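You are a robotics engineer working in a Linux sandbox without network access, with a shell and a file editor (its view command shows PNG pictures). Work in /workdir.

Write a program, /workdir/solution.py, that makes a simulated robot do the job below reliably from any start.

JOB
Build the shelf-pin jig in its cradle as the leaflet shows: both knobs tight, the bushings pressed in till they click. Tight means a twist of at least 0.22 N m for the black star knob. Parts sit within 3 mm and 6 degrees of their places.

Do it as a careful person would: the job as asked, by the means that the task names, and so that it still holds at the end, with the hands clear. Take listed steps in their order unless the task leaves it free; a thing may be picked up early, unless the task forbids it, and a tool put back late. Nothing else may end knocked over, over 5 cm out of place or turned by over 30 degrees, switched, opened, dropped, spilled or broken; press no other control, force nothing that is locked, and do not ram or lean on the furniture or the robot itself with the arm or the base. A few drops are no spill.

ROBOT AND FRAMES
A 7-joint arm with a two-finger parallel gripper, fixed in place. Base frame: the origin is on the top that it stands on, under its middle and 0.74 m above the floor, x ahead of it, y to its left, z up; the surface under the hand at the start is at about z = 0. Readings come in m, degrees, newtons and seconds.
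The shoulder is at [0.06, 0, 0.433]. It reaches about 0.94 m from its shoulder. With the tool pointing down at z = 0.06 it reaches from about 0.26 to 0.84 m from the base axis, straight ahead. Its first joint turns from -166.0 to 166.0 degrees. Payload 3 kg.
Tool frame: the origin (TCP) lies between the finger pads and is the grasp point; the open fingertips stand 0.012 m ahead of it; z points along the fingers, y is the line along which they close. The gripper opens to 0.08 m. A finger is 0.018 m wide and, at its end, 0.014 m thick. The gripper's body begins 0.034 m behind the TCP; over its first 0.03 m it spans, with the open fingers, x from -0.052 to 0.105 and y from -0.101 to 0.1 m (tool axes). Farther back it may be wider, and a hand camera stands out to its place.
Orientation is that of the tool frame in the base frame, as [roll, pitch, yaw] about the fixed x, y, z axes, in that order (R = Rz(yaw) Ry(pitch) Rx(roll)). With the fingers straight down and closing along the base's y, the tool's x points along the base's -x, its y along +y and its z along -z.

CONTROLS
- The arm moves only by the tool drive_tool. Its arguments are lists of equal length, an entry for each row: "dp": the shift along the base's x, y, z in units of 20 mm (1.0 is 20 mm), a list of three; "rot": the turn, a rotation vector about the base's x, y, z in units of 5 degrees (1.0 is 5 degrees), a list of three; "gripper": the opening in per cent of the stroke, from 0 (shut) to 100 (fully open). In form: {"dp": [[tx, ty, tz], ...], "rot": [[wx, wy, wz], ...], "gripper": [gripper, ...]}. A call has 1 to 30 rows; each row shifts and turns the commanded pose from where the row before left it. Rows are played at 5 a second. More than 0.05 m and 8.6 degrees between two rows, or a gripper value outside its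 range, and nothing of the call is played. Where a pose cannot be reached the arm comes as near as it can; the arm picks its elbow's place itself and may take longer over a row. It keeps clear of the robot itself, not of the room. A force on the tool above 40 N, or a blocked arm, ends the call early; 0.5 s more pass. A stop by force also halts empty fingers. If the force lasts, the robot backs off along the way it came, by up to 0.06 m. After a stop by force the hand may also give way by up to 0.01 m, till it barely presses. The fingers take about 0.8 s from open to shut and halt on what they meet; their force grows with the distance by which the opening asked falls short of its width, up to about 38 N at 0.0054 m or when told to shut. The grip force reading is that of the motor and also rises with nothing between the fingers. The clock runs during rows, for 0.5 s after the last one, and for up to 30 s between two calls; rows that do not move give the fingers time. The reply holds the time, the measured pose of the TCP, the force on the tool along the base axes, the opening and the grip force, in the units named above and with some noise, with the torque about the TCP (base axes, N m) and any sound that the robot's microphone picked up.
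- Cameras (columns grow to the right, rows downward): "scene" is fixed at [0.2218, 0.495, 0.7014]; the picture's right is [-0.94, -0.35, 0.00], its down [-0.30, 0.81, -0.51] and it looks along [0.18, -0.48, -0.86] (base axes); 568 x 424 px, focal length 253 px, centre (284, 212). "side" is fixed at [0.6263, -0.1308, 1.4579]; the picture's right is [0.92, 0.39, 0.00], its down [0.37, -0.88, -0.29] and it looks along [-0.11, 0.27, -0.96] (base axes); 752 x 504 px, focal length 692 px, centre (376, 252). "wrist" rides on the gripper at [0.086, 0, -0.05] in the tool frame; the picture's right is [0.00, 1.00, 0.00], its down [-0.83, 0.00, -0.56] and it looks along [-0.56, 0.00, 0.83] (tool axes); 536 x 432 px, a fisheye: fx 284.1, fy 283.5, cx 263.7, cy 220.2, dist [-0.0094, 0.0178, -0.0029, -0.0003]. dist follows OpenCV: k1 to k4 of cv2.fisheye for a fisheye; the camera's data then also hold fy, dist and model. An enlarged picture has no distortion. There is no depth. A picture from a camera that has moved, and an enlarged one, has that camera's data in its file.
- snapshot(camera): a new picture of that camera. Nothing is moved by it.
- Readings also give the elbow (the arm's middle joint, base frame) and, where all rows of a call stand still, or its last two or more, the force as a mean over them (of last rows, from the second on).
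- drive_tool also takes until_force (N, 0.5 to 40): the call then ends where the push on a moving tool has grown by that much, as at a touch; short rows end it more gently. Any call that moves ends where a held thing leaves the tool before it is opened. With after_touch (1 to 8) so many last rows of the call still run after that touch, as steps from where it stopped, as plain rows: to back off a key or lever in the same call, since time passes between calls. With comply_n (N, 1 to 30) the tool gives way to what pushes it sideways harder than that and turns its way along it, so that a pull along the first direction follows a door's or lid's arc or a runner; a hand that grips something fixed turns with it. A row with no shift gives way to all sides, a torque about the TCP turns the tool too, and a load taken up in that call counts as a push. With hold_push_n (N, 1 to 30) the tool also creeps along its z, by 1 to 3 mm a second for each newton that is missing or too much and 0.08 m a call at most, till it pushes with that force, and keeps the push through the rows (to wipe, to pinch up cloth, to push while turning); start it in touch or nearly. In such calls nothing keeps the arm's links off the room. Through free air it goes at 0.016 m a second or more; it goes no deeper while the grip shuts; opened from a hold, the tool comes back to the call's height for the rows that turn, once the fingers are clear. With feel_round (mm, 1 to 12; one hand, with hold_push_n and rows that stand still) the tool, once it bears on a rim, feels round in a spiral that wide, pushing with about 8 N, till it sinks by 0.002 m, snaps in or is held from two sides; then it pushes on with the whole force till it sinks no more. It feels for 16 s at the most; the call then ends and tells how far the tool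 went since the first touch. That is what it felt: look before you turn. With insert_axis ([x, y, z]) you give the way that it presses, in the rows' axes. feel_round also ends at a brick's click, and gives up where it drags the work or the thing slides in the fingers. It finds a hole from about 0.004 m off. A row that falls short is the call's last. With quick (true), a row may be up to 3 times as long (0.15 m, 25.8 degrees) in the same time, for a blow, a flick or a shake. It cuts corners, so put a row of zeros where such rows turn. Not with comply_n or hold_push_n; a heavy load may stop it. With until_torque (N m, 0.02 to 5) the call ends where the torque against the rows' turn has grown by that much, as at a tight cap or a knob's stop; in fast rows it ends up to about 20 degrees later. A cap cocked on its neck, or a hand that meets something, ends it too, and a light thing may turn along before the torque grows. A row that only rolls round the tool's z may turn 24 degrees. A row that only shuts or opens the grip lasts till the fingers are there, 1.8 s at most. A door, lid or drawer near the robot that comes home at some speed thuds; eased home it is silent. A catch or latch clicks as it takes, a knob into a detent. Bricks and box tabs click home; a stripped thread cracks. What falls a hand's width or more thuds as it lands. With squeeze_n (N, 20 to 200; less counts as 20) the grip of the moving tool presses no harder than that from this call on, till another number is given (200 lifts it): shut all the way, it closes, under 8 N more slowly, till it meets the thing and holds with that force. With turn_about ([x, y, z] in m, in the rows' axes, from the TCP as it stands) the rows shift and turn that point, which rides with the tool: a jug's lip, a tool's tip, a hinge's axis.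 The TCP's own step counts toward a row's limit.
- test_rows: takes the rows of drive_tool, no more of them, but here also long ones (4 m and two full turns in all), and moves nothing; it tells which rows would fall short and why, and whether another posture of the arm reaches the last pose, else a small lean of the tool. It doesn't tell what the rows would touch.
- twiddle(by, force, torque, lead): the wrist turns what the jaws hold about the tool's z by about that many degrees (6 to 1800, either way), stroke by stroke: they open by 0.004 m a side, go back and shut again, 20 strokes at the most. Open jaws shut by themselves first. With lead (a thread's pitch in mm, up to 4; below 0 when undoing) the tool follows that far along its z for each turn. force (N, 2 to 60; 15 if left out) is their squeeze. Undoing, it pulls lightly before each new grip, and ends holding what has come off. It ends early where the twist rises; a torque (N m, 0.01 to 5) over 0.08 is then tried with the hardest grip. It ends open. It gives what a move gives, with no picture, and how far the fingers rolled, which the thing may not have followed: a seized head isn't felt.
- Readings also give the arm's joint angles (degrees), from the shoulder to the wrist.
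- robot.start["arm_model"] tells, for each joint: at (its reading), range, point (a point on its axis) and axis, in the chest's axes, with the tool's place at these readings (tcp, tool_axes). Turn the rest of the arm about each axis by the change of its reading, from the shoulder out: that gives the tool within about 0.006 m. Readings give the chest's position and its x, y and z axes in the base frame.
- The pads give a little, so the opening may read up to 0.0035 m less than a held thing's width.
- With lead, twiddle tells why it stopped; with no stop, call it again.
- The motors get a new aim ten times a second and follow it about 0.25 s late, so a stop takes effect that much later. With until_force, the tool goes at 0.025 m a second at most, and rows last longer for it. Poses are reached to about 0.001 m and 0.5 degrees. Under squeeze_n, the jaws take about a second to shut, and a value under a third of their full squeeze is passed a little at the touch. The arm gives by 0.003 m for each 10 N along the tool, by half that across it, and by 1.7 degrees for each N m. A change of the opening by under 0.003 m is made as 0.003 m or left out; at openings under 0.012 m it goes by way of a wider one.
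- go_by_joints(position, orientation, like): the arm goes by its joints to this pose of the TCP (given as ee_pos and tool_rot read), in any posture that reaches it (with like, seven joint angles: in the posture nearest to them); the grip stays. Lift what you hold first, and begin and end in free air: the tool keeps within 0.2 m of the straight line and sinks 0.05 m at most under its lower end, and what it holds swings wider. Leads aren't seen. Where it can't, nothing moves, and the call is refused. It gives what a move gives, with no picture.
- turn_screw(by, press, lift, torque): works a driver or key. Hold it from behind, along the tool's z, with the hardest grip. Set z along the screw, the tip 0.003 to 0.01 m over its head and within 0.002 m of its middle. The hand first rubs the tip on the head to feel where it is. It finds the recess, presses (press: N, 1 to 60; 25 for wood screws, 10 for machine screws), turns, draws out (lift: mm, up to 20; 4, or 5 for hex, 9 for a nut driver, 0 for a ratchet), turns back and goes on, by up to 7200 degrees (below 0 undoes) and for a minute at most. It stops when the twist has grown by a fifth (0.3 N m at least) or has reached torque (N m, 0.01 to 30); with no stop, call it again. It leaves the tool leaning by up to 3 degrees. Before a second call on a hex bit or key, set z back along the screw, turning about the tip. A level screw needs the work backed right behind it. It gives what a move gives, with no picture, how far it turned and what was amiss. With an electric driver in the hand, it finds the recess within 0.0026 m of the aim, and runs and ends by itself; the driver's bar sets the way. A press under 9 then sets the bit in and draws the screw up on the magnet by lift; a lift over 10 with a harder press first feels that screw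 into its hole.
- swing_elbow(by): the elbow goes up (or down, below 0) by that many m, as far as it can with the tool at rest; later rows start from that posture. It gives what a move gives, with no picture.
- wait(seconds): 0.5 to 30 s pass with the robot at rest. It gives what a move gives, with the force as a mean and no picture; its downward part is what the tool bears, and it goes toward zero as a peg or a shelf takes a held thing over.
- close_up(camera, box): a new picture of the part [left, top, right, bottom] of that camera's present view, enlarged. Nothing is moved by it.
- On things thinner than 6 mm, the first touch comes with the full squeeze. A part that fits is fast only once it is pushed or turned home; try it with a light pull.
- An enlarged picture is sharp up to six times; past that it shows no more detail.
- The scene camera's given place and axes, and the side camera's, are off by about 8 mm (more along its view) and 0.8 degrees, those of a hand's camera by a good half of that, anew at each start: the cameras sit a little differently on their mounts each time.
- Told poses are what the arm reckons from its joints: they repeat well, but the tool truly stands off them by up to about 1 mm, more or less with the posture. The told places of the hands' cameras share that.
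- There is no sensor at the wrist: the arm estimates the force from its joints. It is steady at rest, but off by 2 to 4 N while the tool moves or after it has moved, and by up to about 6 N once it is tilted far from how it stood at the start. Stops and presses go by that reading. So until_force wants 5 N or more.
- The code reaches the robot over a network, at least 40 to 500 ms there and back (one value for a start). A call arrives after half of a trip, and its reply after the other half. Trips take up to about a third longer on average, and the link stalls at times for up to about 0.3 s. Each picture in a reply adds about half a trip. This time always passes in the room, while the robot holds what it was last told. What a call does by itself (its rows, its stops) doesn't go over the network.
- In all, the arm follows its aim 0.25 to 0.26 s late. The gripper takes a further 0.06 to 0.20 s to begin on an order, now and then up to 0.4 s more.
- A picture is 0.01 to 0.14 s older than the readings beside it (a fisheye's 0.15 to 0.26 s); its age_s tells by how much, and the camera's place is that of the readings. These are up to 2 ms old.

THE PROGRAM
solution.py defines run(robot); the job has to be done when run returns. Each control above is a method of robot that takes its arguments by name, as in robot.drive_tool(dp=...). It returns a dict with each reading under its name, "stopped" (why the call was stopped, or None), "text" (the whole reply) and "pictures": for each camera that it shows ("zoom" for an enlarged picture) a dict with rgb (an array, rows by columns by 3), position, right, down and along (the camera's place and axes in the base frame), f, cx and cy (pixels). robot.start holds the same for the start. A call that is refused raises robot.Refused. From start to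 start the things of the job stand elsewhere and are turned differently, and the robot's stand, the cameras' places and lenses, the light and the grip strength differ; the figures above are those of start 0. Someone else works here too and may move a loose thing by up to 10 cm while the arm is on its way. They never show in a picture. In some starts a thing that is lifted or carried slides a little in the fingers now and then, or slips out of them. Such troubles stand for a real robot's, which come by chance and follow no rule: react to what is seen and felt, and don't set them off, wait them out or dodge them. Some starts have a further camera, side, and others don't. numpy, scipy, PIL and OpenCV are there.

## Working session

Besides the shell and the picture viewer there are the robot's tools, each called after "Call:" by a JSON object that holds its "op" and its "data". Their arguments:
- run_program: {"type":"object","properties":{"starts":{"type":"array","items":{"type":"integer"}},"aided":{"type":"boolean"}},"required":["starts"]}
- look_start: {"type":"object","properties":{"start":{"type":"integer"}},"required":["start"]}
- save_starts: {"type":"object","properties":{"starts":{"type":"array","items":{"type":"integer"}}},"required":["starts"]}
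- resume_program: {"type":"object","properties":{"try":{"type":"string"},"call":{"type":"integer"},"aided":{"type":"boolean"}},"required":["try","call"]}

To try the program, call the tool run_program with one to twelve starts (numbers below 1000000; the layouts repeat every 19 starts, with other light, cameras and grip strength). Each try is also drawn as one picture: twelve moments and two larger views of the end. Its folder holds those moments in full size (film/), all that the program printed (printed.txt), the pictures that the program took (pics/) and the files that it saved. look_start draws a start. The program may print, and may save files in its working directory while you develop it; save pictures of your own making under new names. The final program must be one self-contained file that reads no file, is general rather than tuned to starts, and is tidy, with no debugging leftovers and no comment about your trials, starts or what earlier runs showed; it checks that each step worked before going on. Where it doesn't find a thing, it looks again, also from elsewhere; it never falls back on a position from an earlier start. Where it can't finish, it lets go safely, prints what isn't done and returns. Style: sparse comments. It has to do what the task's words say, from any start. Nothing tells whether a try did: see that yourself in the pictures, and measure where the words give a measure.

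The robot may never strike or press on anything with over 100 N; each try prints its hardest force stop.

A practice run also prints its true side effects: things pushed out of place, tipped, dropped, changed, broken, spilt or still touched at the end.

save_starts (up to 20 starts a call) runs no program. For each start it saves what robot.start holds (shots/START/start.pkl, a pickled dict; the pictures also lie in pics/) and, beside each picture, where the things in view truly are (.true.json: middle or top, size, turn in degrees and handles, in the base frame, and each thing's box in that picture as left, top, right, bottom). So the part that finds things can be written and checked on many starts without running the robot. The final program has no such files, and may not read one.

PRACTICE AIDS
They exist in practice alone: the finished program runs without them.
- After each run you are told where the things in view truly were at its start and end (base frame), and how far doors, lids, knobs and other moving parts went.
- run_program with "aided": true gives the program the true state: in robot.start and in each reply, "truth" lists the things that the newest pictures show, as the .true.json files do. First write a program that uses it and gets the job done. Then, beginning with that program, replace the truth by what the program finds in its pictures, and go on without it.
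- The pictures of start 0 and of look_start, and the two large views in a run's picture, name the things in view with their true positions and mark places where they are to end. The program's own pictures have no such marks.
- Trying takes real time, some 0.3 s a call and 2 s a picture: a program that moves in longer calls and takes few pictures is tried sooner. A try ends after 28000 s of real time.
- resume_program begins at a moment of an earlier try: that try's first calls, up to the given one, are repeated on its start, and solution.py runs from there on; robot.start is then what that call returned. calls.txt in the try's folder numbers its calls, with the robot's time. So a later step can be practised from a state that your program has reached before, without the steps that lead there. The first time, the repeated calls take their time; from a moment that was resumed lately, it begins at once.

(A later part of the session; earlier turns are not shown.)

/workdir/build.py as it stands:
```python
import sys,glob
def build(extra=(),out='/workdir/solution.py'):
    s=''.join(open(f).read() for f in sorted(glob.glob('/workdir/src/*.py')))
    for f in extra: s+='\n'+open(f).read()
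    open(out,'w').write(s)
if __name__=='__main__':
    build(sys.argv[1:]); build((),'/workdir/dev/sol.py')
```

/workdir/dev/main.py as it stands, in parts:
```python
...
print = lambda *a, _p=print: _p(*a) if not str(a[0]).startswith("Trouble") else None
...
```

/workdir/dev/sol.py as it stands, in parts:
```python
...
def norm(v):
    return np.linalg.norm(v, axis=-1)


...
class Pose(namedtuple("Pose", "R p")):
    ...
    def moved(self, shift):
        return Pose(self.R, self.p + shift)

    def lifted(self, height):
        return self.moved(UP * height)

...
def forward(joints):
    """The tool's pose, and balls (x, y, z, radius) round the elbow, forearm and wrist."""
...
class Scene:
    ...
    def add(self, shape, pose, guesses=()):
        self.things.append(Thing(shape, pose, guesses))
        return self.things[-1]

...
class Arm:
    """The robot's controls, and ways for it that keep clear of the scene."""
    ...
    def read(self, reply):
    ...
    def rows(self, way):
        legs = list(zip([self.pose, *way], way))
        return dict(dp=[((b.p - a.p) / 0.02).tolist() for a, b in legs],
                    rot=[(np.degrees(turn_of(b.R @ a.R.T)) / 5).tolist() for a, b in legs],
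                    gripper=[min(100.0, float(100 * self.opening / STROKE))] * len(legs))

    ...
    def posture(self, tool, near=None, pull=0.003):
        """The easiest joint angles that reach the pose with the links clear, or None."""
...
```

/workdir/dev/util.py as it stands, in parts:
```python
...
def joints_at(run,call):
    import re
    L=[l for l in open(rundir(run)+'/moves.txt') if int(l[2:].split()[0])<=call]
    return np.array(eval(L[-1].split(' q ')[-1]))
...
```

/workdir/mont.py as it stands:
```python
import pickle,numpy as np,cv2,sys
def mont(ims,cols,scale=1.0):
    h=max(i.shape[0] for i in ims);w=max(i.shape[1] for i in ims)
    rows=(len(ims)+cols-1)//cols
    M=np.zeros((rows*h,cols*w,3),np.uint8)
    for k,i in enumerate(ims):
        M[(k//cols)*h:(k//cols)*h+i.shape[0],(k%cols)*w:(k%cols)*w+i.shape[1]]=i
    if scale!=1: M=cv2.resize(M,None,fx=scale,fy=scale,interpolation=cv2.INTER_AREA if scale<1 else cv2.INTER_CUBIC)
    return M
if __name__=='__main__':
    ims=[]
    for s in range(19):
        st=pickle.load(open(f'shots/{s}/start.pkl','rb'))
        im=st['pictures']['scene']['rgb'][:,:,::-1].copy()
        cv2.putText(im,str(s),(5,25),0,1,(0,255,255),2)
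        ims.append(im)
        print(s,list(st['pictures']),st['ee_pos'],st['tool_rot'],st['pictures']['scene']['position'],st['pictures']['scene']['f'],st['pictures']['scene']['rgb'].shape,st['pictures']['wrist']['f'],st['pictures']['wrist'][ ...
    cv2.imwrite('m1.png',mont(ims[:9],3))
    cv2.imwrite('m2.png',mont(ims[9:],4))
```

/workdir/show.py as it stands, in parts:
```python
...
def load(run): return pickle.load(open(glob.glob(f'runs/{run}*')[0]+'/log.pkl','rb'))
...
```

```bash
cd /workdir; cat src/g_survey.py; cat dev/log.py dev/main.py dev/util.py dev/lg.sh dev/sum.sh; ls runs | tail -8
```

```text
# ---------------------------------------------------------------- looking

def settle(thing, views):
    """How exactly the fence or the plate lies, whichever side is up."""
    shape, pose = thing.shape, thing.pose

    def best_near(starts, reaches, slack):
        return best_of(fit(shape, start, views, reaches, slack, view_slack=0.4 * MM) for start in starts)

    flat = Pose(swing(pose.axis, UP) @ pose.R if pose.tilt < 30 else about(2, pose.yaw), pose.p)
    starts = [flat.lifted(rise * MM).turned(about(0, roll) @ lie)
              for rise, roll in ((0, 0), (12, 0), (5, 16), (5, -16)) for lie in shape.lies]
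    pose = best_near([pose, *starts], [14, 7, 4, 2], [20, 20, 10, 8, 4, 4]).pose
    starts = [pose.turned(lie) for lie in shape.lies]
    return best_near(starts, [5, 3, 2, 1.5, 1], [4, 4, 4, 5, 5, 2])


class Lookout:
    """Finds the things and keeps the scene up to date."""
    HIGH = 0.42

    def __init__(self, arm):
        self.arm, self.scene = arm, arm.scene
        self.cradle = None

    def survey(self):
        views = self.look_round()
        self.find_table(views)
        views += self.calibrate()
        views += self.cover(self.spots(0.13), views)
        self.map_things(views)

    def map_things(self, views):
        leaflet = self.scene.all(LEAFLET)[0]
        leaflet.pose = fit(LEAFLET, leaflet.pose, nearest(views, leaflet.pose.p), [14, 6, 3], [15, 15, 0, 0, 0, 3]).pose
        self.find_table(views)
        chart = Chart(self.scene, views, self.cradle.pose.p, 15 * MM)
        chart.blank(self.cradle)
        for shape in (BUSHING_HOLDER, KNOB_HOLDER, FENCE, PLATE, REST):
            found = chart.find(shape)
            LOG(shape.name, found)
            if found.score > (0.25 if shape is REST else 0.4):
                chart.blank(self.scene.add(shape, found.pose))
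        for view in views:
            self.notice(view)
        LOG("noticed", self.scene.strays())

    def find_table(self, views):
        frame, top = Chart(self.scene, views, self.cradle.pose.p, 0, 0.95).table(self.cradle.pose)
        self.scene.forget(self.scene.walls)
        self.scene.walls = self.scene.add(Walls(top), frame)
        LOG("table", frame.yaw, (top - frame.local(self.cradle.pose.p))[:, :2].T.ravel())

    def look_round(self):
        """Turns the camera round from high up, till the leaflet and the cradle are seen."""
        arm, views = self.arm, []
        arm.opening = STROKE
        arm.move(arm.pose.lifted(self.HIGH - arm.pose.p[2]))
        for place in (arm.pose.p, *(0.45 * heading(np.array([0, 50, -50])) + UP * self.HIGH)):
            for yaw in bearing(place - SHOULDER) + np.array([-85, 5, 95, 185]):
                if arm.travel(Pose(tool_axes(yaw), place)):
                    arm.stay()
                    views.append(arm.snapshot())
            arm.eye.gain = table_gain(views)
            found = Chart(self.scene, views, place, 0).find(LEAFLET)
            LOG("leaflet", found)
            if found.score > 0.55:
                leaflet = self.scene.add(LEAFLET, found.pose)
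                found = Chart(self.scene, views, place, 12 * MM, 0.6).find(CRADLE)
                LOG("cradle", found)
                if found.score > 0.5:
                    self.cradle = self.scene.add(CRADLE, found.pose)
                    return views
                self.scene.forget(leaflet)
        raise Trouble("the cradle and its leaflet were not found")

    def calibrate(self):
        """Views of the cradle from all sides give its place and the camera's error."""
        arm, cradle, wide, close = self.arm, self.cradle, [], []
        for yaw, x in zip(bearing(cradle.pose.p - SHOULDER) + np.array([185, 95, 5, -85]), (0.08, -0.08) * 2):
            if any(arm.look_at(cradle.pose([x, 0, 0]), distance, [yaw], (32, 20, 8, -5)) for distance in (0.27, 0.38)):
                wide.append(arm.snapshot())
                close.append(arm.close_up(cradle.pose(CRADLE.points), 5 * MM))
        for reaches in ([10, 5, 3], [2, 1.5, 1]):
            found = fit(CRADLE, cradle.pose, close, reaches, [20, 20, 0.4, 0, 0, 3], [8, 8, 8, 1, 1, 1], 0.3 * MM)
            cradle.pose = found.pose
            LOG("calibration", found, len(close), arm.eye.error[:3] / MM, np.degrees(arm.eye.error[3:]))
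        if len(close) < 3 or found.score < 0.5:
            raise Trouble("the hand camera could not be checked against the cradle")
        return wide

    def spots(self, margin):
        """A grid of places on the table that are open to view."""
        x, y = np.meshgrid(np.arange(-0.4, 1.1, 0.04), np.arange(-1.1, 1.1, 0.04))
        spots = np.c_[x.ravel(), y.ravel(), np.full(x.size, 15 * MM)]
        spots = spots[self.scene.on_table(spots, margin) & (norm(spots) < 1) & ~in_box(spots + UP * 0.07, STAND)]
        return spots[~in_box(self.scene.all(LEAFLET)[0].pose.local(spots), LEAFLET.bounds, 10 * MM)]

    def cover(self, spots, views=()):
        """Yields views of the spots that the given views leave unseen."""
        views = list(views)
        while True:
            for view in views:
                sight = view.camera.p - spots
                spots = spots[~(self.scene.shows(view, spots) & (norm(sight) < 0.53) & (angle(sight, UP) < 48))]
            crowd = norm(spots[:, None] - spots) < 0.2
            if crowd.sum(1).max(initial=0) < 3:
                return
            group = spots[crowd[(np.minimum(crowd.sum(1), 20) - 30 * norm(spots - self.arm.pose.p)).argmax()]]
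            middle = group[norm(group - group.mean(0)).argmin()]
            spots = spots[norm(spots - middle) > 0.06]
            views = [self.arm.snapshot()] if self.arm.look_at(middle, 0.37) else []
            yield from views

    def notice(self, view):
        """Notes the small parts that the view shows, and drops those no longer there."""
        scene, camera = self.scene, view.camera.p

        def plain(point, ignore=()):
            around = point + 16 * MM * heading(np.arange(0, 360, 90))
            return (norm(camera - point) < 0.56 and angle(camera - point, UP) < 52 and scene.shows(view, around).all()
                    and not scene.hides(camera, point[None] + UP * 4 * MM, ignore)[0])

        strays = scene.strays()
        known = [thing for thing in scene.things if thing not in strays] + self.arm.carried()
        seen = blobs(scene, view, camera, min(0.45, 1.6 * camera[2]), known)
        for thing in strays:
            if (not self.arm.load and not scene.on_plate(thing) and plain(thing.pose.p + UP * 5 * MM, strays)
                    and all(norm((blob.points - thing.pose.p)[:, :2]).min() > 11 * MM for blob in seen)):
                LOG("gone", thing)
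                scene.forget(thing)
        for blob in seen:
            match = min(scene.strays(), key=lambda thing: norm((thing.pose.p - blob.point)[:2]), default=None)
            if match and norm((match.pose.p - blob.point)[:2]) < match.shape.width / 2 + 13 * MM:
                if match.guesses:
                    match.guesses.append(blob.shapes[0])
            elif norm(camera - blob.point) < 0.6 and angle(camera - blob.point, UP) < 57:
                scene.add(blob.shapes[0], level(*blob.point[:2], 15 * MM), blob.shapes[:1])

    def viewpoints(self, point, distance, count=2):
        """Yields a wide view from each of a few sides of the point."""
        yaws = np.arange(0, 360, 30)
        for _ in range(count):
            if not any(self.arm.look_at(point, distance * further, yaws, (30, 18, 42, 5, 52)) for further in (1, 1.5, 2)):
                return
            yield self.arm.snapshot()
            yaws = yaws[angle(heading(yaws), -self.arm.pose.R[:, 0] * [1, 1, 0]) > 70]

    def inspect(self, point):
        """Finds out exactly which small parts lie round the point, and how; returns the views."""
        scene, views, point = self.scene, [], np.r_[point[:2], max(point[2], 15 * MM)]
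        for wide in self.viewpoints(point, 0.2):
            self.notice(wide)
            views.append(self.arm.close_up(point, 75 * MM))
        for thing in scene.strays():
            if norm((thing.pose.p - point)[:2]) < 55 * MM:
                scene.forget(thing)
        if views:
            make_out(scene, views, point)
        return views

    def locate(self, shape):
        """The fence or the plate, wherever it has got to, and close views of it."""
        scene = self.scene
        for attempt in range(4):
            if not scene.all(shape):
                self.search(shape)
            thing, wide, close = scene.all(shape)[0], [], []
            for view in self.viewpoints(thing.pose.p, 0.3):
                wide.append(view)
                close.append(self.arm.close_up(thing.pose(shape.points), 20 * MM))
            found = settle(thing, close)
            LOG("located", shape, found)
            if found.score > 0.5:
                thing.pose, thing.guesses = found.pose, ()
                for view in wide:
                    self.notice(view)
                return thing, close
            scene.forget(thing)
            self.pick_out(shape, wide, thing.pose.p)
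        raise Trouble(f"the {shape.name} was not found")

    def pick_out(self, shape, views, centre):
        """Looks for the fence or the plate in wide views."""
        if views:
            chart = Chart(self.scene, views, centre, 15 * MM, 0.4)
            for thing in self.scene.things:
                if isinstance(thing.shape, (Cradle, Board, Rest)):
                    chart.blank(thing)
            found = chart.find(shape)
            LOG("picked out", shape, found)
            if found.score > 0.42:
                self.scene.add(shape, found.pose)

    def candidates(self, shape):
        return [thing for thing in self.scene.things if thing.chance(shape) and not thing.fitted]

    def search(self, shape):
        """Goes over the table till something turns up that may be such a part."""
        for view in self.cover(self.spots(0.02)):
            if isinstance(shape, Turned):
                self.notice(view)
            else:
                self.pick_out(shape, [view], view.camera.p)
            if self.candidates(shape):
                return
        raise Trouble(f"no {shape.name} was found")


import pickle as _pk, time as _tm, traceback as _tb
np.set_printoptions(suppress=True, precision=2, linewidth=220)
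_S = dict(n=0, arm=None, tag='', truth=None, t0=_tm.time(), clock=0, calls=0)
def _fmt(a):
    if isinstance(a, Fit): return f"{_fmt(a.pose)} score {a.score:.2f}"
    if isinstance(a, Pose): return f"{np.round(a.p*1000,2)} yaw {a.yaw:.2f} tilt {a.tilt:.1f}" + (f"@{bearing(a.axis):.0f}" if 2 < a.tilt < 178 else "")
    if isinstance(a, Thing): return f"{a.shape.name} {_fmt(a.pose)}"
    if isinstance(a, Shape): return a.name
    if isinstance(a, (float, np.floating)): return f"{a:.4g}"
    if isinstance(a, (list, tuple)): return '[' + '; '.join(map(_fmt, a)) + ']'
    return str(a)
def LOG(*a):
    with open('log.txt', 'a') as f: f.write(f"[c{_S['calls']} {_S['clock']:.0f}s v{_S['n']}] " + ' '.join(map(_fmt, a)) + '\n')
_STD = ('clock','ee_pos','tool_rot','force','wrist_torque','gripper_width','finger_force','joint angles','elbow','chest position','chest axes',"joints allow a turn about the tool's z of",'mean force')
class Spy:
    def __init__(s, r):
        s.r = r; s.start = r.start; s.Refused = r.Refused; _S['truth'] = r.start.get('truth')
    def __getattr__(s, name):
        def call(**k):
            _S['calls'] += 1
            try: r = getattr(s.r, name)(**k)
            except s.r.Refused as e:
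                LOG('REFUSED', name, str(e)[:200], np.round(k.get('like', 0)), np.round(k.get('position', 0), 3)); raise
            _S['clock'] = r.get('clock', _S['clock'])
            if r.get('truth') is not None: _S['truth'] = r['truth']
            if 'ee_pos' in r:
                extra = [l[:260] for l in r['text'].split('\n') if l.split(':')[0] not in _STD and l.strip() and not l.startswith(('truth', 'stop'))]
                opts = {a: b for a, b in k.items() if a not in ('dp', 'rot', 'gripper', 'position', 'orientation', 'like')}
                line = ' '.join(map(_fmt, (name, opts or '', np.array(r['ee_pos']) * 1000, 'F', np.array(r['force']), 'w', r['gripper_width'] * 1000, (r["stopped"] or "")[:200].replace("the force on the tool changed by as much as was asked", "asked"), extra or '')))
                with open('moves.txt', 'a') as f: f.write(f"[c{_S['calls']} {_S['clock']:.0f}s] {line} rot {r['tool_rot']} T {r['wrist_torque']} q {r['joint angles']}\n")
                if extra or r['stopped']: LOG('  ', line)
            elif name == 'test_rows' and 'fall short' in r['text']: LOG('   test_rows', r['text'][:250])
            return r
        return call
_vi = View.__init__
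def _view_init(s, picture, eye, told, opening):
    _vi(s, picture, eye, told, opening)
    if picture is not eye.lens and _S.get('save', True):
        d = dict(picture); d['rgb'] = cv2.imencode('.png', picture['rgb'])[1]
        d.update(told=tuple(told), opening=opening, error=eye.error, gain=eye.gain, mount=tuple(eye.told_mount), tag=_S['tag'], truth=_S['truth'], clock=_S['clock'])
        arm = _S['arm']
        if arm: d.update(calls=_S['calls'], top=arm.scene.walls and arm.scene.walls.shape.top, asked=arm.opening, scene=[(t.shape.name, tuple(t.pose), dict({k: v for k, v in vars(t).items() if isinstance(v, (bool, int, float))}, guesses=[g.name for g in t.guesses])) for t in arm.scene.things], load=arm.load and (arm.load.shape.name, tuple(arm.load.pose)))
        _pk.dump(d, open(f"v{_S['n']:03d}.pkl", 'wb')); s.n = _S['n']; _S['n'] += 1
View.__init__ = _view_init
_ai = Arm.__init__
def _arm_init(s, *a):
    _ai(s, *a); _S['arm'] = s
Arm.__init__ = _arm_init
_run = run
print = lambda *a, _p=print: _p(*a) if not str(a[0]).startswith("Trouble") else None
def run(robot):
    try: _run(Spy(robot))
    except Exception: LOG(_tb.format_exc()); print('EXC')
import sys,glob,pickle; sys.path[:0]=['/workdir','/workdir/dev']
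import build; build.build((),'/workdir/dev/sol.py')
import sol
from sol import *
from mont import mont
np.set_printoptions(suppress=True,precision=2,linewidth=200)
def old_views(run,pat=None):
    L=pickle.load(open(glob.glob(f'/workdir/runs/{run}*')[0]+'/log.pkl','rb'))
    L=[p for p in L if abs(np.linalg.norm(p['position']-p['p'])-0.1)<0.02]
    eye=Eye(L[0],Pose(L[0]['R'],L[0]['p'])); V=[]
    for p in L:
        v=View(p,eye,eye.note(p,Pose(p['R'],p['p'])),p['gw']); v.tag=p['tag']; V.append(v)
    return eye,V
def draw(v,items,scale=1,im=None):
    if im is None: im=cv2.resize(v.rgb[:,:,::-1],None,fx=scale,fy=scale,interpolation=cv2.INTER_CUBIC)
    for shape,pose in items:
        e=shape.visible(pose.local(v.camera.p)); P=pose(e.point); P=P[v.shows(P)]
        for u in (v.project(P)+0.5)*scale-0.5: cv2.circle(im,(int(u[0]*16),int(u[1]*16)),12,(0,255,0),-1,cv2.LINE_AA,4)
    cv2.putText(im,getattr(v,'tag',''),(5,20),0,0.6,(0,255,255),2)
    return im
def ps(p): return f"{np.round(p.p*1000,2)} yaw {p.yaw:.2f} tilt {p.tilt:.2f}"
import os
class OldEye(Eye):
    def __init__(s,d): s.told_mount=Pose(*d['mount']); s.error=d['error']; s.gain=d['gain']; s.lens=None
def rundir(run): return sorted(glob.glob(f'/workdir/runs/{run}*' if '_' not in run else f'/workdir/runs/{run}'))[0]
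def new_views(run,idx=None):
    F=sorted(glob.glob(rundir(run)+'/v*.pkl')); eye=OldEye(pickle.load(open(F[-1],'rb'))); V=[]
    for k in (range(len(F)) if idx is None else idx):
        d=pickle.load(open(F[k],'rb')); d['rgb']=cv2.imdecode(d['rgb'],1)
        v=View(d,eye,Pose(*d['told']),d['opening']); v.tag=f"{k} {d['tag']}"; v.d=d; v.n=k; V.append(v)
    return eye,V
SH={s.name:s for s in vars(sol).values() if isinstance(s,Shape)}
def scene_of(v):
    sc=Scene()
    for n,p,a in v.d['scene'][1:]:
        if n in SH: vars(sc.add(SH[n],Pose(*p))).update(dict(a,guesses=[SH[g] for g in a.get('guesses',())]))
        if n=='walls' and 'top' in v.d: sc.walls=sc.add(Walls(v.d['top']),Pose(*p))
    return sc
def fake_arm(v,joints):
    a=Arm.__new__(Arm); a.scene=scene_of(v); a.joints=np.array(joints,float); a.pose=forward(a.joints)[0]; a.width=v.opening; a.opening=v.d['asked']; a.eye=v.eye
    a.load=v.d['load'] and Thing(SH[v.d['load'][0]],Pose(*v.d['load'][1])); return a
def joints_at(run,call):
    import re
    L=[l for l in open(rundir(run)+'/moves.txt') if int(l[2:].split()[0])<=call]
    return np.array(eval(L[-1].split(' q ')[-1]))
_src=open('/workdir/dev/log.py').read(); exec(_src[_src.index('def _fmt'):_src.index('def LOG')])
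sol.LOG=lambda *a: print(' '.join(map(_fmt,a)))
#!/bin/bash
# lg.sh run from to [width] [file]
awk -v a=$2 -v b=$3 '{n=substr($1,3)+0} n>=a && n<=b' /workdir/runs/$1/${5:-log}.txt | grep -v "gone\|noticed" | sed 's/; the commanded pose[^[]*//; s/stopped in row/row/; s/drive_tool //; s/  */ /g' | cut -c1-${4:-170}
#!/bin/bash
# sum.sh runprefix : short summary of each try
for d in /workdir/runs/$1*; do echo "== $(basename $d) $(grep -c DONE $d/log.txt) done"; grep -h "TROUBLE\|Error\|REFUSED\|felt\|passed its limit\|blocked\|thud\|crack" $d/log.txt | cut -c1-${2:-150} | uniq -f3 | head -${3:-12}; done
018_start0
018_start5
018_start7
019_start0
020_start18
020_start19
020_start20
020_start26
```

```bash
cd /workdir; grep -h "REFUSED" runs/*/log.txt | sed 's/^[^]]*] //' | sort | uniq -c | sort -rn | cut -c1-330 | head -40; echo; grep -h "meet the robot\|itself" runs/*/log.txt | cut -c1-330 | head
```

```text
      8 REFUSED go_by_joints it found no way there; nothing moved [   7.   16.   -6.  168.  -25.   -4. -202.] [0.36 0.04 0.12]
      2 REFUSED go_by_joints it found no way there; nothing moved [  23.   21.  -39.  150. -136.  -18. -118.] [ 0.33 -0.02  0.15]
      2 REFUSED go_by_joints it found no way there; nothing moved [  23.   21.  -38.  150. -136.  -19. -103.] [ 0.33 -0.02  0.15]
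      2 REFUSED go_by_joints it found no way there; nothing moved [  22.   21.  -37.  150. -138.  -18. -145.] [ 0.33 -0.02  0.15]
      2 REFUSED go_by_joints it found no way there; nothing moved [  22.   21.  -37.  150. -138.  -18. -130.] [ 0.33 -0.02  0.15]
      2 REFUSED go_by_joints it found no way there; nothing moved [  22.   21.  -37.  150. -136.  -18.  -73.] [ 0.33 -0.02  0.15]
      1 REFUSED go_by_joints it found no way there; nothing moved [150.  61. -51. 145.  29.  28. 104.] [0.22 0.34 0.09]
      1 REFUSED go_by_joints it found no way there; nothing moved [149.  60. -51. 145.  28.  27. 104.] [0.23 0.34 0.09]
      1 REFUSED go_by_joints it found no way there; nothing moved [144.  38. -71. 168.  61.  46. -52.] [0.21 0.14 0.14]
      1 REFUSED go_by_joints it found no way there; nothing moved [  23.   21.  -38.  150. -136.  -19.  -88.] [ 0.33 -0.02  0.15]
      1 REFUSED go_by_joints it found no way there; nothing moved [  22.   21.  -37.  150. -138.  -18. -160.] [ 0.33 -0.02  0.15]
      1 REFUSED go_by_joints it found no way there; nothing moved [  21.   20.  -37.  151. -136.  -17.  107.] [ 0.33 -0.02  0.15]
      1 REFUSED go_by_joints it found no way there; nothing moved [  19.   20.  -34.  150. -139.  -17.   80.] [ 0.33 -0.02  0.15]
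      1 REFUSED go_by_joints it found no way there; nothing moved [  19.   20.  -33.  149. -141.  -18.  -82.] [ 0.33 -0.02  0.15]
      1 REFUSED go_by_joints it found no way there; nothing moved [  18.   20.  -33.  150. -139.  -17.   65.] [ 0.33 -0.02  0.15]
      1 REFUSED go_by_joints it found no way there; nothing moved [  18.   20.  -33.  150. -139.  -17.   35.] [ 0.33 -0.02  0.15]
      1 REFUSED go_by_joints it found no way there; nothing moved [  17.   20.  -32.  150. -142.  -17.   98.] [ 0.33 -0.02  0.15]
      1 REFUSED go_by_joints it found no way there; nothing moved [  16.   19.  -31.  149. -142.  -17.   53.] [ 0.33 -0.02  0.15]

[c183 279s v51]    drive_tool  [250.3 324.3  76.7] F [ 0.4 -1.3 -1.9] w 24  [out of reach, approached as far as the arm can: row 4 (row 4: the arm would meet the robot's body; short by 0.009 m and 0.0 degrees)]
[c184 279s v51]    drive_tool  [250.2 324.3  77.8] F [ 0.4 -1.9 -1.2] w 24  [out of reach, approached as far as the arm can: row 1 (row 1: the arm would meet the robot's body; short by 0.017 m and 0.0 degrees)]
```

```bash
cd /workdir; cat > dev/t18.py <<'E'
from util import *
import re
seen=set()
for d in sorted(glob.glob('/workdir/runs/0*')):
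    if not os.path.exists(d+'/moves.txt'): continue
    for l in open(d+'/log.txt'):
        if 'REFUSED go_by' in l:
            c=int(l[2:].split()[0]); like=np.array(re.findall(r'-?[\d.]+',l.split('moved')[1].split(']')[0]),float)
            try: q=joints_at(os.path.basename(d),c)
            except Exception as e: continue
            key=(d,tuple(np.round(q)))
            if key in seen: continue
            seen.add(key)
            P=np.array([forward(j)[0].p for j in np.linspace(q,like,21)])
            line=P[0]+np.linspace(0,1,200)[:,None]*(P[-1]-P[0])
            print(os.path.basename(d),c,q,like,'dev',round(norm(P[:,None]-line).min(1).max(),3),'sink',round(min(P[0,2],P[-1,2])-P[:,2].min(),3),P[0],P[-1])
E
cd dev; python3 t18.py; ./lg.sh 020_start26 100 135 200 | head -30
```

```text
020_start18 105 [107.4  19.2 -31.9 154.6  49.5  13.5  58.2] [150.  61. -51. 145.  29.  28. 104.] dev 0.025 sink 0.011 [0.22 0.34 0.14] [0.22 0.33 0.09]
020_start18 507 [  35.4   -8.8  -42.3  145.8  -86.2   24.3 -136.3] [  19.   20.  -33.  149. -141.  -18.  -82.] dev 0.046 sink 0.0 [ 0.56 -0.05  0.35] [ 0.34 -0.02  0.15]
020_start18 515 [  23.2    5.2  -34.2  147.9 -112.4    4.   -43.8] [  16.   19.  -31.  149. -142.  -17.   53.] dev 0.014 sink 0.0 [ 0.5  -0.02  0.24] [ 0.34 -0.02  0.16]
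020_start20 658 [119.4  32.6 -59.2 163.6   7.4  30.8 -38.9] [144.  38. -71. 168.  61.  46. -52.] dev 0.012 sink 0.0 [0.29 0.13 0.14] [0.21 0.15 0.14]
020_start26 150 [  52.6  -30.9  -49.9  161.5  -33.6   44.9 -196.5] [   7.   16.   -6.  168.  -25.   -4. -202.] dev 0.032 sink 0.0 [0.41 0.05 0.3 ] [0.36 0.04 0.12]
[c100 131s v28] last look [482.92 -38.98 12.92] yaw 40.99 tilt 0.1 score 0.78
[c103 137s v28] gripped 21.8 [ 0.85 -1.47 8.7 ] yaw 0.17 tilt 164.9@90
[c107 140s v29] in hand [ 0.85 -0.23 10.07] yaw 0.00 tilt 179.8 score 0.70 [ 0. 0. -1.] 21.8
[c109 142s v29] bring [376.23 29.31 43.86] yaw 48.62 tilt 179.8 [ 3.4 21.1 -8.7 162.6 -43.8 -4.8 -189.8]
[c112 144s v30] in hand [ 0.14 -0.76 12.39] yaw 0.00 tilt 179.9 score 0.59 [-0. 0. -1.] 21.8
[c114 148s v30] {'until_force': 7} [377.3 30.1 41.2] F [ 0.3 -1.2 -0.5] w 21.8 row 7: asked
[c114 148s v30] lowered [0.19 0.53 4. ]
[c125 157s v34] located fence [377.03 30.8 25.18] yaw 48.63 tilt 0.3 score 0.80
[c125 157s v34] seated [0.77 0.15 0.38] yaw 0.00 tilt 0.3
[c125 157s v34] level [-0.74 -0.33 0. ] yaw 0.03 tilt 0.0
[c125 157s v34] DONE fence
[c133 164s v38] located guide plate [ 110.67 -286.16 18.62] yaw -28.46 tilt 0.3 score 0.90
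```

```bash
cd /workdir; cat > dev/t19.py <<'E'
from util import *
Q=[];D=[]
for d in sorted(glob.glob('/workdir/runs/0*')):
    if not os.path.exists(d+'/moves.txt'): continue
    for l in open(d+'/moves.txt'):
        if ' q ' in l: (Q if 'go_by_joints' in l else D).append(eval(l.split(' q ')[-1]))
Q=np.array(Q);D=np.array(D)
print(len(Q),Q.min(0),Q.max(0)); print(len(D),D.min(0),D.max(0))
for j,s in ((3,-1),(4,1),(5,1),(6,1),(0,-1)):
    print(j); print(np.unique(np.round(Q[np.argsort(s*Q[:,j])[:6]]),axis=0))
for q in ([19,20,-33,149,-141,-18,-82],[7,16,-6,168,-25,-4,-202],[144,38,-71,168,61,46,-52],[150,61,-51,145,29,28,104]):
    t,b=forward(np.array(q,float)); print(t.p,t.axis,t.R[:,0]); print(b[:,:3].T)
st=pickle.load(open(glob.glob('/workdir/shots/0/start.pkl')[0],'rb'))
print([j['range'] for j in st['arm_model']['joints']] if 'joints' in st['arm_model'] else st['arm_model'].keys())
E
cd dev; python3 t19.py;  ./lg.sh 020_start26 135 152 200 | head -12; ./lg.sh 020_start18 495 530 200 | grep -v REFUSED | head
```

```text
1767 [-126.6  -71.6  -92.8   47.  -148.2  -28.2 -204.3] [144.9  72.1  82.9 171.  144.  102.  112.8]
3461 [-126.6  -71.5  -88.2   29.7 -148.2  -28.9 -204.1] [144.9  91.9  91.7 173.4 164.9 101.9 119.2]
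3
[[  10.    9.    2.  170.  -20.    1. -198.]
 [  22.    9.   -2.  170.   34.    1.   86.]
 [  23.   10.   -2.  169.   37.    1.  -75.]
 [  31.    4.  -18.  171.   16.    5.  -51.]
 [  58.   10.   -3.  170.   61.    0.  -22.]
 [  68.   11.  -54.  170.   65.   10.   98.]]
4
[[  34.   16.  -23.  159. -146.   -9. -113.]
 [  45.   15.  -46.  152. -148.  -19. -181.]
 [  45.   15.  -46.  152. -148.  -19. -180.]
 [  45.   17.  -18.  156. -148.  -11.   -4.]
 [  52.   15.  -23.  160. -145.   -8. -124.]
 [  55.   20.  -48.  147. -148.  -26.  -48.]]
5
[[ -48.   22.  -40.  151. -104.  -23. -105.]
 [ -34.   20.  -55.  145. -144.  -28.  -66.]
 [   7.   20.  -46.  145. -143.  -24.  -68.]
 [  39.   24.  -21.  153. -143.  -22.  -18.]
 [  40.   16.  -47.  152. -142.  -21.   78.]
 [  55.   20.  -48.  147. -148.  -26.  -48.]]
6
[[ -39.   31.   26.  148.  -52.   15. -199.]
 [ -26.   11.   32.  163.  -22.   10. -203.]
 [  -8.   10.   16.  164.  -21.    8. -201.]
 [  -5.    9.   13.  164.  -17.    8. -204.]
 [  -4.   12.   10.  161.  -23.    6. -202.]
 [  10.    9.    2.  170.  -20.    1. -198.]]
0
[[ 123.   23.  -28.  146. -145.  -19.  -27.]
 [ 126.    6.  -30.  152. -105.    2.  -67.]
 [ 127.   26.  -71.  169.   56.   42.  -32.]
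 [ 132.  -11.  -34.  157.  -66.   22. -106.]
 [ 141.  -28.  -41.  162.  -27.   42. -146.]
 [ 145.   25.  -76.  160.   56.   26.   66.]]
[ 0.34 -0.02  0.15] [-0.    0.01 -1.  ] [0.85 0.53 0.  ]
[[ 0.25  0.23  0.33  0.35  0.33  0.32  0.34  0.39]
 [ 0.06 -0.03 -0.02 -0.04 -0.08 -0.11 -0.13 -0.09]
 [ 0.7   0.72  0.65  0.57  0.5   0.44  0.36  0.36]]
[0.36 0.04 0.12] [-0.01  0.   -1.  ] [ 0.67  0.75 -0.  ]
[[ 0.22  0.23  0.3   0.3   0.27  0.26  0.25  0.28]
 [ 0.06 -0.04  0.01  0.01  0.04  0.07  0.06  0.01]
 [ 0.71  0.72  0.63  0.54  0.48  0.41  0.33  0.33]]
[0.21 0.15 0.14] [-0.19 -0.34 -0.92] [-0.45 -0.8   0.39]
[[-0.11 -0.03 -0.    0.04  0.07  0.11  0.15  0.16]
 [ 0.2   0.18  0.26  0.24  0.27  0.29  0.27  0.22]
 [ 0.64  0.69  0.6   0.53  0.46  0.39  0.33  0.35]]
[0.22 0.33 0.09] [ 0.6  -0.36 -0.71] [-0.62  0.36 -0.7 ]
[[-0.2  -0.14 -0.14 -0.08 -0.06 -0.04  0.02  0.06]
 [ 0.19  0.22  0.29  0.3   0.32  0.33  0.34  0.33]
 [ 0.51  0.57  0.47  0.41  0.33  0.26  0.21  0.25]]
dict_keys(['at', 'range', 'point', 'axis', 'slides', 'tcp', 'tool_axes'])
[c137 171s v38] grasp guide plate [ 110.67 -286.16 18.62] yaw -28.46 tilt 0.3 tool [ 110.66 -286.2 25.62] yaw 151.54 tilt 179.7 [ -34. 28.2 -25.4 156.2 98.1 11.9 -126.5]
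[c139 172s v39] last look [ 109.88 -286.26 18.62] yaw -28.55 tilt 0.3 score 0.88
[c142 178s v39] gripped 57.8 [-0.45 -0.66 7.18] yaw 179.65 tilt 180.0
[c146 181s v40] in hand [-0.49 -0.69 7.01] yaw 180.00 tilt 179.9 score 0.71 [ 0. 0. -1.] 57.8
[c150 188s v40] REFUSED go_by_joints it found no way there; nothing moved [ 7. 16. -6. 168. -25. -4. -202.] [0.36 0.04 0.12]
[c150 188s v40] TROUBLE there is no room for the hand
[c151 188s v40] REFUSED go_by_joints it found no way there; nothing moved [ 7. 16. -6. 168. -25. -4. -202.] [0.36 0.04 0.12]
[c151 188s v40] TROUBLE there is no room for the hand
[c152 188s v40] REFUSED go_by_joints it found no way there; nothing moved [ 7. 16. -6. 168. -25. -4. -202.] [0.36 0.04 0.12]
[c152 188s v40] TROUBLE there is no room for the hand
[c495 782s v124] last look [ 401.92 -380.95 11.49] yaw -36.41 tilt 0.3 score 0.84
[c498 789s v124] gripped 33.3 [-0.01 0.04 10.81] yaw -17.99 tilt 179.8
[c502 792s v125] in hand [-0.46 0.8 10.81] yaw -18.28 tilt 179.5 score 0.77 [-0. -0.01 -1. ] 33.3
[c519 806s v125] TROUBLE there is no room for the hand
[c528 811s v125] bring [334.21 -21.72 86.57] yaw 1.82 tilt 179.5 [ 21.3 20.8 -37.1 150.1 -135.8 -18.4 -58.5]
```

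```bash
cd /workdir; awk '{n=substr($1,3)+0} n>=502 && n<=529' runs/020_start18/moves.txt | sed 's/F \[.*rot/rot/; s/T \[[^]]*\]//; s/  */ /g' | cut -c1-170; awk '{n=substr($1,3)+0} n>=502 && n<=529' runs/020_start18/log.txt | sed 's/REFUSED go_by_joints it found no way there; nothing moved/R/; s/  */ /g'| cut -c1-90
```

```text
[c503 795s] go_by_joints [ 401. -381.1 200.4] rot [179.9, 0.0, -54.4] q [-52.7, 17.4, 4.2, 135.2, -3.0, 27.5, -171.6]
[c504 797s] go_by_joints [ 491.3 -213.1 380.4] rot [170.7, -3.0, -11.0] q [0.1, -10.8, -23.9, 139.1, -17.6, 47.2, -180.8]
[c505 799s] go_by_joints [468.9 -31.9 419.6] rot [-179.8, 0.1, 31.8] q [52.6, -38.1, -51.7, 142.6, -31.6, 67.1, -190.5]
[c506 802s] go_by_joints [562.5 -53.9 348. ] rot [141.9, -18.2, 31.3] q [35.4, -8.8, -42.3, 145.8, -86.2, 24.3, -136.3]
[c514 806s] go_by_joints [495.9 -24.9 236.5] rot [-173.5, -29.4, -36.6] q [23.2, 5.2, -34.2, 147.9, -112.4, 4.0, -43.8]
[c527 811s] go_by_joints [334. -21.6 151.7] rot [-179.5, 0.3, 1.8] q [21.3, 20.8, -37.1, 150.1, -135.8, -18.4, -58.5]
[c529 812s] drive_tool [333.9 -21.5 151.9] rot [-179.5, 0.2, 1.7] q [21.3, 20.7, -37.0, 150.2, -135.8, -18.3, -58.4]
[c502 792s v125] in hand [-0.46 0.8 10.81] yaw -18.28 tilt 179.5 score 0.77 [-0. -0.01 -1.
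[c507 802s v125] R [ 19. 20. -33. 149. -141. -18. -82.] [ 0.33 -0.02 0.15]
[c508 802s v125] R [ 23. 21. -38. 150. -136. -19. -103.] [ 0.33 -0.02 0.15]
[c509 802s v125] R [ 22. 21. -37. 150. -136. -18. -73.] [ 0.33 -0.02 0.15]
[c510 802s v125] R [ 23. 21. -39. 150. -136. -18. -118.] [ 0.33 -0.02 0.15]
[c511 802s v125] R [ 22. 21. -37. 150. -138. -18. -130.] [ 0.33 -0.02 0.15]
[c512 802s v125] R [ 22. 21. -37. 150. -138. -18. -145.] [ 0.33 -0.02 0.15]
[c513 802s v125] R [ 18. 20. -33. 150. -139. -17. 35.] [ 0.33 -0.02 0.15]
[c515 806s v125] R [ 16. 19. -31. 149. -142. -17. 53.] [ 0.33 -0.02 0.15]
[c516 806s v125] R [ 18. 20. -33. 150. -139. -17. 65.] [ 0.33 -0.02 0.15]
[c517 806s v125] R [ 19. 20. -34. 150. -139. -17. 80.] [ 0.33 -0.02 0.15]
[c518 806s v125] R [ 21. 20. -37. 151. -136. -17. 107.] [ 0.33 -0.02 0.15]
[c519 806s v125] R [ 17. 20. -32. 150. -142. -17. 98.] [ 0.33 -0.02 0.15]
[c519 806s v125] TROUBLE there is no room for the hand
[c520 806s v125] R [ 22. 21. -37. 150. -136. -18. -73.] [ 0.33 -0.02 0.15]
[c521 806s v125] R [ 23. 21. -38. 150. -136. -19. -88.] [ 0.33 -0.02 0.15]
[c522 806s v125] R [ 23. 21. -38. 150. -136. -19. -103.] [ 0.33 -0.02 0.15]
[c523 806s v125] R [ 23. 21. -39. 150. -136. -18. -118.] [ 0.33 -0.02 0.15]
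[c524 806s v125] R [ 22. 21. -37. 150. -138. -18. -130.] [ 0.33 -0.02 0.15]
[c525 806s v125] R [ 22. 21. -37. 150. -138. -18. -145.] [ 0.33 -0.02 0.15]
[c526 806s v125] R [ 22. 21. -37. 150. -138. -18. -160.] [ 0.33 -0.02 0.15]
[c528 811s v125] bring [334.21 -21.72 86.57] yaw 1.82 tilt 179.5 [ 21.3 20.8 -37.1 150.1 -
```

```bash
cd /workdir; cat build.py; cat > dev/x_ref.py <<'E'
def run(robot):
    def go(q, like=True):
        q = np.array(q, float); t = forward(q)[0]
        k = dict(position=t.p.tolist(), orientation=Rotation.from_matrix(t.R).as_euler("xyz", degrees=True).tolist())
        if like: k['like'] = q.tolist()
        try:
            r = robot.go_by_joints(**k); arm.read(r); return str(np.round(arm.joints))
        except robot.Refused as e: return 'REFUSED'
    arm = Arm(robot, Scene())
    A = [23.2, 5.2, -34.2, 147.9, -112.4, 4.0, -43.8]
    print('A', go([10, -5, -17, 150, -56, 22, -20]), go(A))
    for q7 in (-58.5, -73, -130):
        q = [21.3, 20.8, -37.1, 150.1, -135.8, -18.4, q7]
        print(q7, robot.test_rows(**arm.rows([forward(np.array(q))[0]]))['text'][:200])
        r = go(q); print(' ', r)
        if r == 'REFUSED': print('  nolike', go(q, False))
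        go(A)
    B = [52.6, -30.9, -49.9, 161.5, -33.6, 44.9, -196.5]
    print('B', go([38, -13, -42, 155, -70, 25, -120]), go(B))
    for q in ([7, 16, -6, 168, -25, -4, -202], [7, 16, -6, 168, -25, -4, -180], [7, 16, -6, 168, -25, -4, -22]):
        print(q, robot.test_rows(**arm.rows([forward(np.array(q, float))[0]]))['text'][:200])
        r = go(q); print(' ', r)
        if r == 'REFUSED': print('  nolike', go(q, False))
        go(B)
E
python3 build.py dev/x_ref.py
```

```text
import sys,glob
def build(extra=(),out='/workdir/solution.py'):
    s=''.join(open(f).read() for f in sorted(glob.glob('/workdir/src/*.py')))
    for f in extra: s+='\n'+open(f).read()
    open(out,'w').write(s)
if __name__=='__main__':
    build(sys.argv[1:]); build((),'/workdir/dev/sol.py')
```

Call:
{"op": "run_program", "data": {"starts": [18]}}

```text
start 18: the program ran to its end; ended at 41 s after 23 calls; force stops 0; side effects: none; picture: runs/021_start18/film.png
truly, at the start (base frame, m): studded maple fence middle [0.435, 0.002, 0.027], turned 55.0 degrees; blue guide plate middle [0.171, -0.259, 0.018], turned -26.0 degrees; red index pin middle [0.691, 0.175, 0.018], turned -50.0 degrees; white nylon washer middle [0.299, -0.19, 0.029], turned -125.0 degrees; white nylon washer middle [0.344, -0.221, 0.029], turned -125.0 degrees; steel drill bushing middle [0.609, 0.106, 0.011], turned 113.0 degrees; steel drill bushing middle [0.332, 0.198, 0.011], turned -103.0 degrees; steel drill bushing middle [0.687, 0.355, 0.011], turned -133.0 degrees; steel drill bushing middle [0.335, 0.131, 0.011], turned 31.0 degrees; steel drill bushing middle [0.439, 0.243, 0.011], turned -52.0 degrees; black star knob middle [0.222, 0.13, 0.011], turned -152.0 degrees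; black star knob middle [0.389, 0.068, 0.023], turned 4.0 degrees; knob holder middle [0.262, -0.164, 0.017], turned -125.0 degrees; jig leaflet middle [0.676, -0.071, 0.133], turned -133.0 degrees; plate rest middle [0.171, -0.259, 0.006], turned -116.0 degrees
truly, at the end (base frame, m): studded maple fence middle [0.435, 0.002, 0.027], turned 55.0 degrees; blue guide plate middle [0.171, -0.259, 0.018], turned -26.0 degrees; red index pin middle [0.691, 0.175, 0.018], turned -50.0 degrees; white nylon washer middle [0.299, -0.19, 0.029], turned -125.0 degrees; white nylon washer middle [0.344, -0.221, 0.029], turned -125.0 degrees; steel drill bushing middle [0.609, 0.106, 0.011], turned 113.0 degrees; steel drill bushing middle [0.332, 0.198, 0.011], turned -103.0 degrees; steel drill bushing middle [0.687, 0.355, 0.011], turned -133.0 degrees; steel drill bushing middle [0.335, 0.131, 0.011], turned 31.0 degrees; steel drill bushing middle [0.439, 0.243, 0.011], turned -52.0 degrees; black star knob middle [0.222, 0.13, 0.011], turned -152.0 degrees; black star knob middle [0.389, 0.068, 0.023], turned 4.0 degrees; jig leaflet middle [0.676, -0.071, 0.133], turned -133.0 degrees; knob holder middle [0.262, -0.164, 0.017], turned -125.0 degrees; bushing holder middle [0.568, 0.286, 0.009], turned -130.0 degrees
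A [  8.  -5. -15. 150. -56.  22. -20.] [  18.    5.  -29.  148. -112.    5.  -44.]
-58.5 every row is in reach
  [  21.   21.  -38.  150. -135.  -18.  -60.]
-73 every row is in reach
  [  19.   20.  -35.  150. -137.  -18.  -72.]
-130 every row is in reach
  [  19.   20.  -35.  150. -138.  -18. -127.]
B [  36.  -13.  -40.  155.  -70.   25. -120.] [  54.  -32.  -51.  161.  -35.   46. -195.]
[7, 16, -6, 168, -25, -4, -202] every row is in reach
  [   7.   16.   -6.  168.  -26.   -4. -201.]
[7, 16, -6, 168, -25, -4, -180] every row is in reach
  [   6.   16.   -6.  168.  -28.   -4. -178.]
[7, 16, -6, 168, -25, -4, -22] would fall short: row 1 (row 1: joint 2, 7 at its end (1 is at the shoulder); short by 0.145 m and 138.0 degrees; another posture of the arm reaches the last pose)
  [  8.  16.  -5. 168. -20.  -4. -26.]
```

```bash
cd /workdir; sed -n 148,152p runs/020_start26/calls.txt | cut -c1-250; cat > dev/x_ref.py <<'E'
def run(robot):
    def go(q, like=True, up=0, out=0):
        q = np.array(q, float); t = forward(q)[0].lifted(up).moved([out, 0, 0])
        if up or out: q = arm.posture(t, q, 1)
        k = dict(position=t.p.tolist(), orientation=Rotation.from_matrix(t.R).as_euler("xyz", degrees=True).tolist())
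        if like: k['like'] = q.tolist()
        try:
            r = robot.go_by_joints(**k); arm.read(r); return str(np.round(arm.joints))
        except robot.Refused as e: return 'REFUSED'
    arm = Arm(robot, Scene())
    B = arm.joints
    print(B)
    q = [7, 16, -6, 168, -25, -4, -202]
    for k in (dict(), dict(up=0.01), dict(up=0.03), dict(up=0.06), dict(up=0.1), dict(out=0.02), dict(out=0.05)):
        r = go(q, **k); print(k, r)
        if r != 'REFUSED': print('   back', go(B))
    for q7 in (-190, -170, -120):
        r = go(q[:6] + [q7]); print(q7, r)
        if r != 'REFUSED': print('   back', go(B))
E
python3 build.py dev/x_ref.py
```

```text
148 185.4 s go_by_joints
149 187.5 s go_by_joints
150 191.7 s go_by_joints
151 193.6 s go_by_joints
152 195.4 s go_by_joints
```

Call:
{"op": "resume_program", "data": {"try": "020_start26", "call": 149}}

```text
start 26: the program ran to its end; ended at 201 s after 13 calls; force stops 0; side effects: pin jig plate is still touched; picture: runs/022_start26/film.png
truly, at the start (base frame, m): studded maple fence middle [0.484, -0.039, 0.027], turned -139.0 degrees; blue guide plate middle [0.111, -0.286, 0.018], turned -28.0 degrees; red index pin middle [0.416, 0.308, 0.018], turned 0.0 degrees; white nylon washer middle [0.266, -0.17, 0.029], turned -130.0 degrees; white nylon washer middle [0.309, -0.206, 0.029], turned -130.0 degrees; steel drill bushing middle [0.255, 0.097, 0.011], turned 102.0 degrees; steel drill bushing middle [0.317, 0.265, 0.011], turned 1.0 degrees; steel drill bushing middle [0.6, 0.376, 0.011], turned 92.0 degrees; steel drill bushing middle [0.314, 0.173, 0.011], turned -26.0 degrees; steel drill bushing middle [0.548, 0.157, 0.009], turned -38.0 degrees; black star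 knob middle [0.421, 0.063, 0.023], turned -138.0 degrees; black star knob middle [0.306, 0.084, 0.013], turned 61.0 degrees; jig leaflet middle [0.554, -0.197, 0.133], turned -136.0 degrees; knob holder middle [0.232, -0.142, 0.017], turned -130.0 degrees; bushing holder middle [0.613, 0.214, 0.009], turned -122.0 degrees
truly, at the end (base frame, m): studded maple fence middle [0.377, 0.031, 0.039], turned -131.0 degrees; blue guide plate middle [0.407, 0.049, 0.293], turned -131.0 degrees; red index pin middle [0.416, 0.308, 0.018], turned 0.0 degrees; white nylon washer middle [0.266, -0.17, 0.029], turned -130.0 degrees; white nylon washer middle [0.309, -0.206, 0.029], turned -130.0 degrees; steel drill bushing middle [0.255, 0.097, 0.011], turned 102.0 degrees; steel drill bushing middle [0.317, 0.265, 0.011], turned 1.0 degrees; steel drill bushing middle [0.6, 0.376, 0.011], turned 92.0 degrees; steel drill bushing middle [0.314, 0.173, 0.011], turned -26.0 degrees; steel drill bushing middle [0.548, 0.157, 0.009], turned -38.0 degrees; black star knob middle [0.398, 0.5, 0.011], turned -132.0 degrees; black star knob middle [0.306, 0.084, 0.013], turned 61.0 degrees; jig leaflet middle [0.554, -0.197, 0.133], turned -136.0 degrees; knob holder middle [0.232, -0.142, 0.017], turned -130.0 degrees; bushing holder middle [0.613, 0.214, 0.009], turned -122.0 degrees
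[  52.6  -30.9  -49.9  161.5  -33.6   44.9 -196.5]
{} REFUSED
{'up': 0.01} REFUSED
{'up': 0.03} REFUSED
{'up': 0.06} REFUSED
{'up': 0.1} REFUSED
{'out': 0.02} REFUSED
{'out': 0.05} REFUSED
-190 REFUSED
-170 [   7.   16.   -6.  168.  -23.   -4. -172.]
   back [  54.  -32.  -51.  161.  -35.   46. -196.]
-120 [   7.   16.   -6.  168.  -27.   -4. -119.]
   back [  54.  -32.  -51.  161.  -34.   45. -196.]
```

```bash
cd /workdir; python3 - <<'E'
s=open('dev/x_ref.py').read()
s=s[:s.index("    for k in (dict()")]+'''    for q7 in (-202, -185, -180, -175, -170, -202):
        r = go(q[:6] + [q7]); print(q7, r)
        if r != 'REFUSED': print('   back', go(B))
    print('half', go((B + q) / 2), go(q))
    print('there', go(q[:6] + [-170]), go(q[:6] + [-185]), go(q))
    print('up', go(q, up=0.05), go(q), go(B))
    print('nolike', go(q, False))
'''
open('dev/x_ref.py','w').write(s)
E
python3 build.py dev/x_ref.py
```

```text
(no output)
```

Call:
{"op": "resume_program", "data": {"try": "020_start26", "call": 149}}

```text
start 26: the program ran to its end; ended at 217 s after 19 calls; force stops 0; side effects: none; picture: runs/023_start26/film.png
truly, at the start (base frame, m): studded maple fence middle [0.484, -0.039, 0.027], turned -139.0 degrees; blue guide plate middle [0.111, -0.286, 0.018], turned -28.0 degrees; red index pin middle [0.416, 0.308, 0.018], turned 0.0 degrees; white nylon washer middle [0.266, -0.17, 0.029], turned -130.0 degrees; white nylon washer middle [0.309, -0.206, 0.029], turned -130.0 degrees; steel drill bushing middle [0.255, 0.097, 0.011], turned 102.0 degrees; steel drill bushing middle [0.317, 0.265, 0.011], turned 1.0 degrees; steel drill bushing middle [0.6, 0.376, 0.011], turned 92.0 degrees; steel drill bushing middle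 [0.314, 0.173, 0.011], turned -26.0 degrees; steel drill bushing middle [0.548, 0.157, 0.009], turned -38.0 degrees; black star knob middle [0.421, 0.063, 0.023], turned -138.0 degrees; black star knob middle [0.306, 0.084, 0.013], turned 61.0 degrees; jig leaflet middle [0.554, -0.197, 0.133], turned -136.0 degrees; knob holder middle [0.232, -0.142, 0.017], turned -130.0 degrees; bushing holder middle [0.613, 0.214, 0.009], turned -122.0 degrees
truly, at the end (base frame, m): studded maple fence middle [0.377, 0.031, 0.039], turned -131.0 degrees; blue guide plate middle [0.419, -0.019, 0.006], turned -133.0 degrees; red index pin middle [0.416, 0.308, 0.018], turned 0.0 degrees; white nylon washer middle [0.266, -0.17, 0.029], turned -130.0 degrees; white nylon washer middle [0.309, -0.206, 0.029], turned -130.0 degrees; steel drill bushing middle [0.255, 0.097, 0.011], turned 102.0 degrees; steel drill bushing middle [0.317, 0.265, 0.011], turned 1.0 degrees; steel drill bushing middle [0.6, 0.376, 0.011], turned 92.0 degrees; steel drill bushing middle [0.314, 0.173, 0.011], turned -26.0 degrees; steel drill bushing middle [0.548, 0.157, 0.009], turned -38.0 degrees; black star knob middle [0.398, 0.5, 0.011], turned -132.0 degrees; black star knob middle [0.306, 0.084, 0.013], turned 61.0 degrees; knob holder middle [0.232, -0.142, 0.017], turned -130.0 degrees; jig leaflet middle [0.554, -0.197, 0.133], turned -136.0 degrees; bushing holder middle [0.613, 0.214, 0.009], turned -122.0 degrees; plate rest middle [0.111, -0.286, 0.006], turned -118.0 degrees
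[  52.4  -30.9  -49.8  161.6  -33.6   44.9 -196.5]
-202 REFUSED
-185 REFUSED
-180 REFUSED
-175 [  31.   -0.  -26.  165.    1.   15. -207.]
   back [  52.  -31.  -50.  162.  -34.   45. -196.]
-170 [   8.   16.   -6.  168.  -22.   -4. -172.]
   back [  52.  -31.  -50.  162.  -34.   45. -196.]
-202 [   6.   16.   -6.  168.  -25.   -4. -202.]
   back [  52.  -31.  -49.  162.  -33.   45. -197.]
half [  29.   -7.  -27.  165.  -29.   20. -199.] [   8.   16.   -7.  168.  -27.   -4. -201.]
there [   8.   16.   -6.  168.  -23.   -4. -171.] [   8.   16.   -8.  167.  -31.   -4. -180.] [   7.   16.   -7.  168.  -28.   -4. -200.]
up [  47.   24.  -50.  146. -132.  -25.  -94.] [   7.   16.   -6.  168.  -26.   -4. -202.] [  52.  -31.  -49.  162.  -33.   45. -196.]
nolike [  -6.   18.   -2.  163.  -64.   -0. -171.]
```

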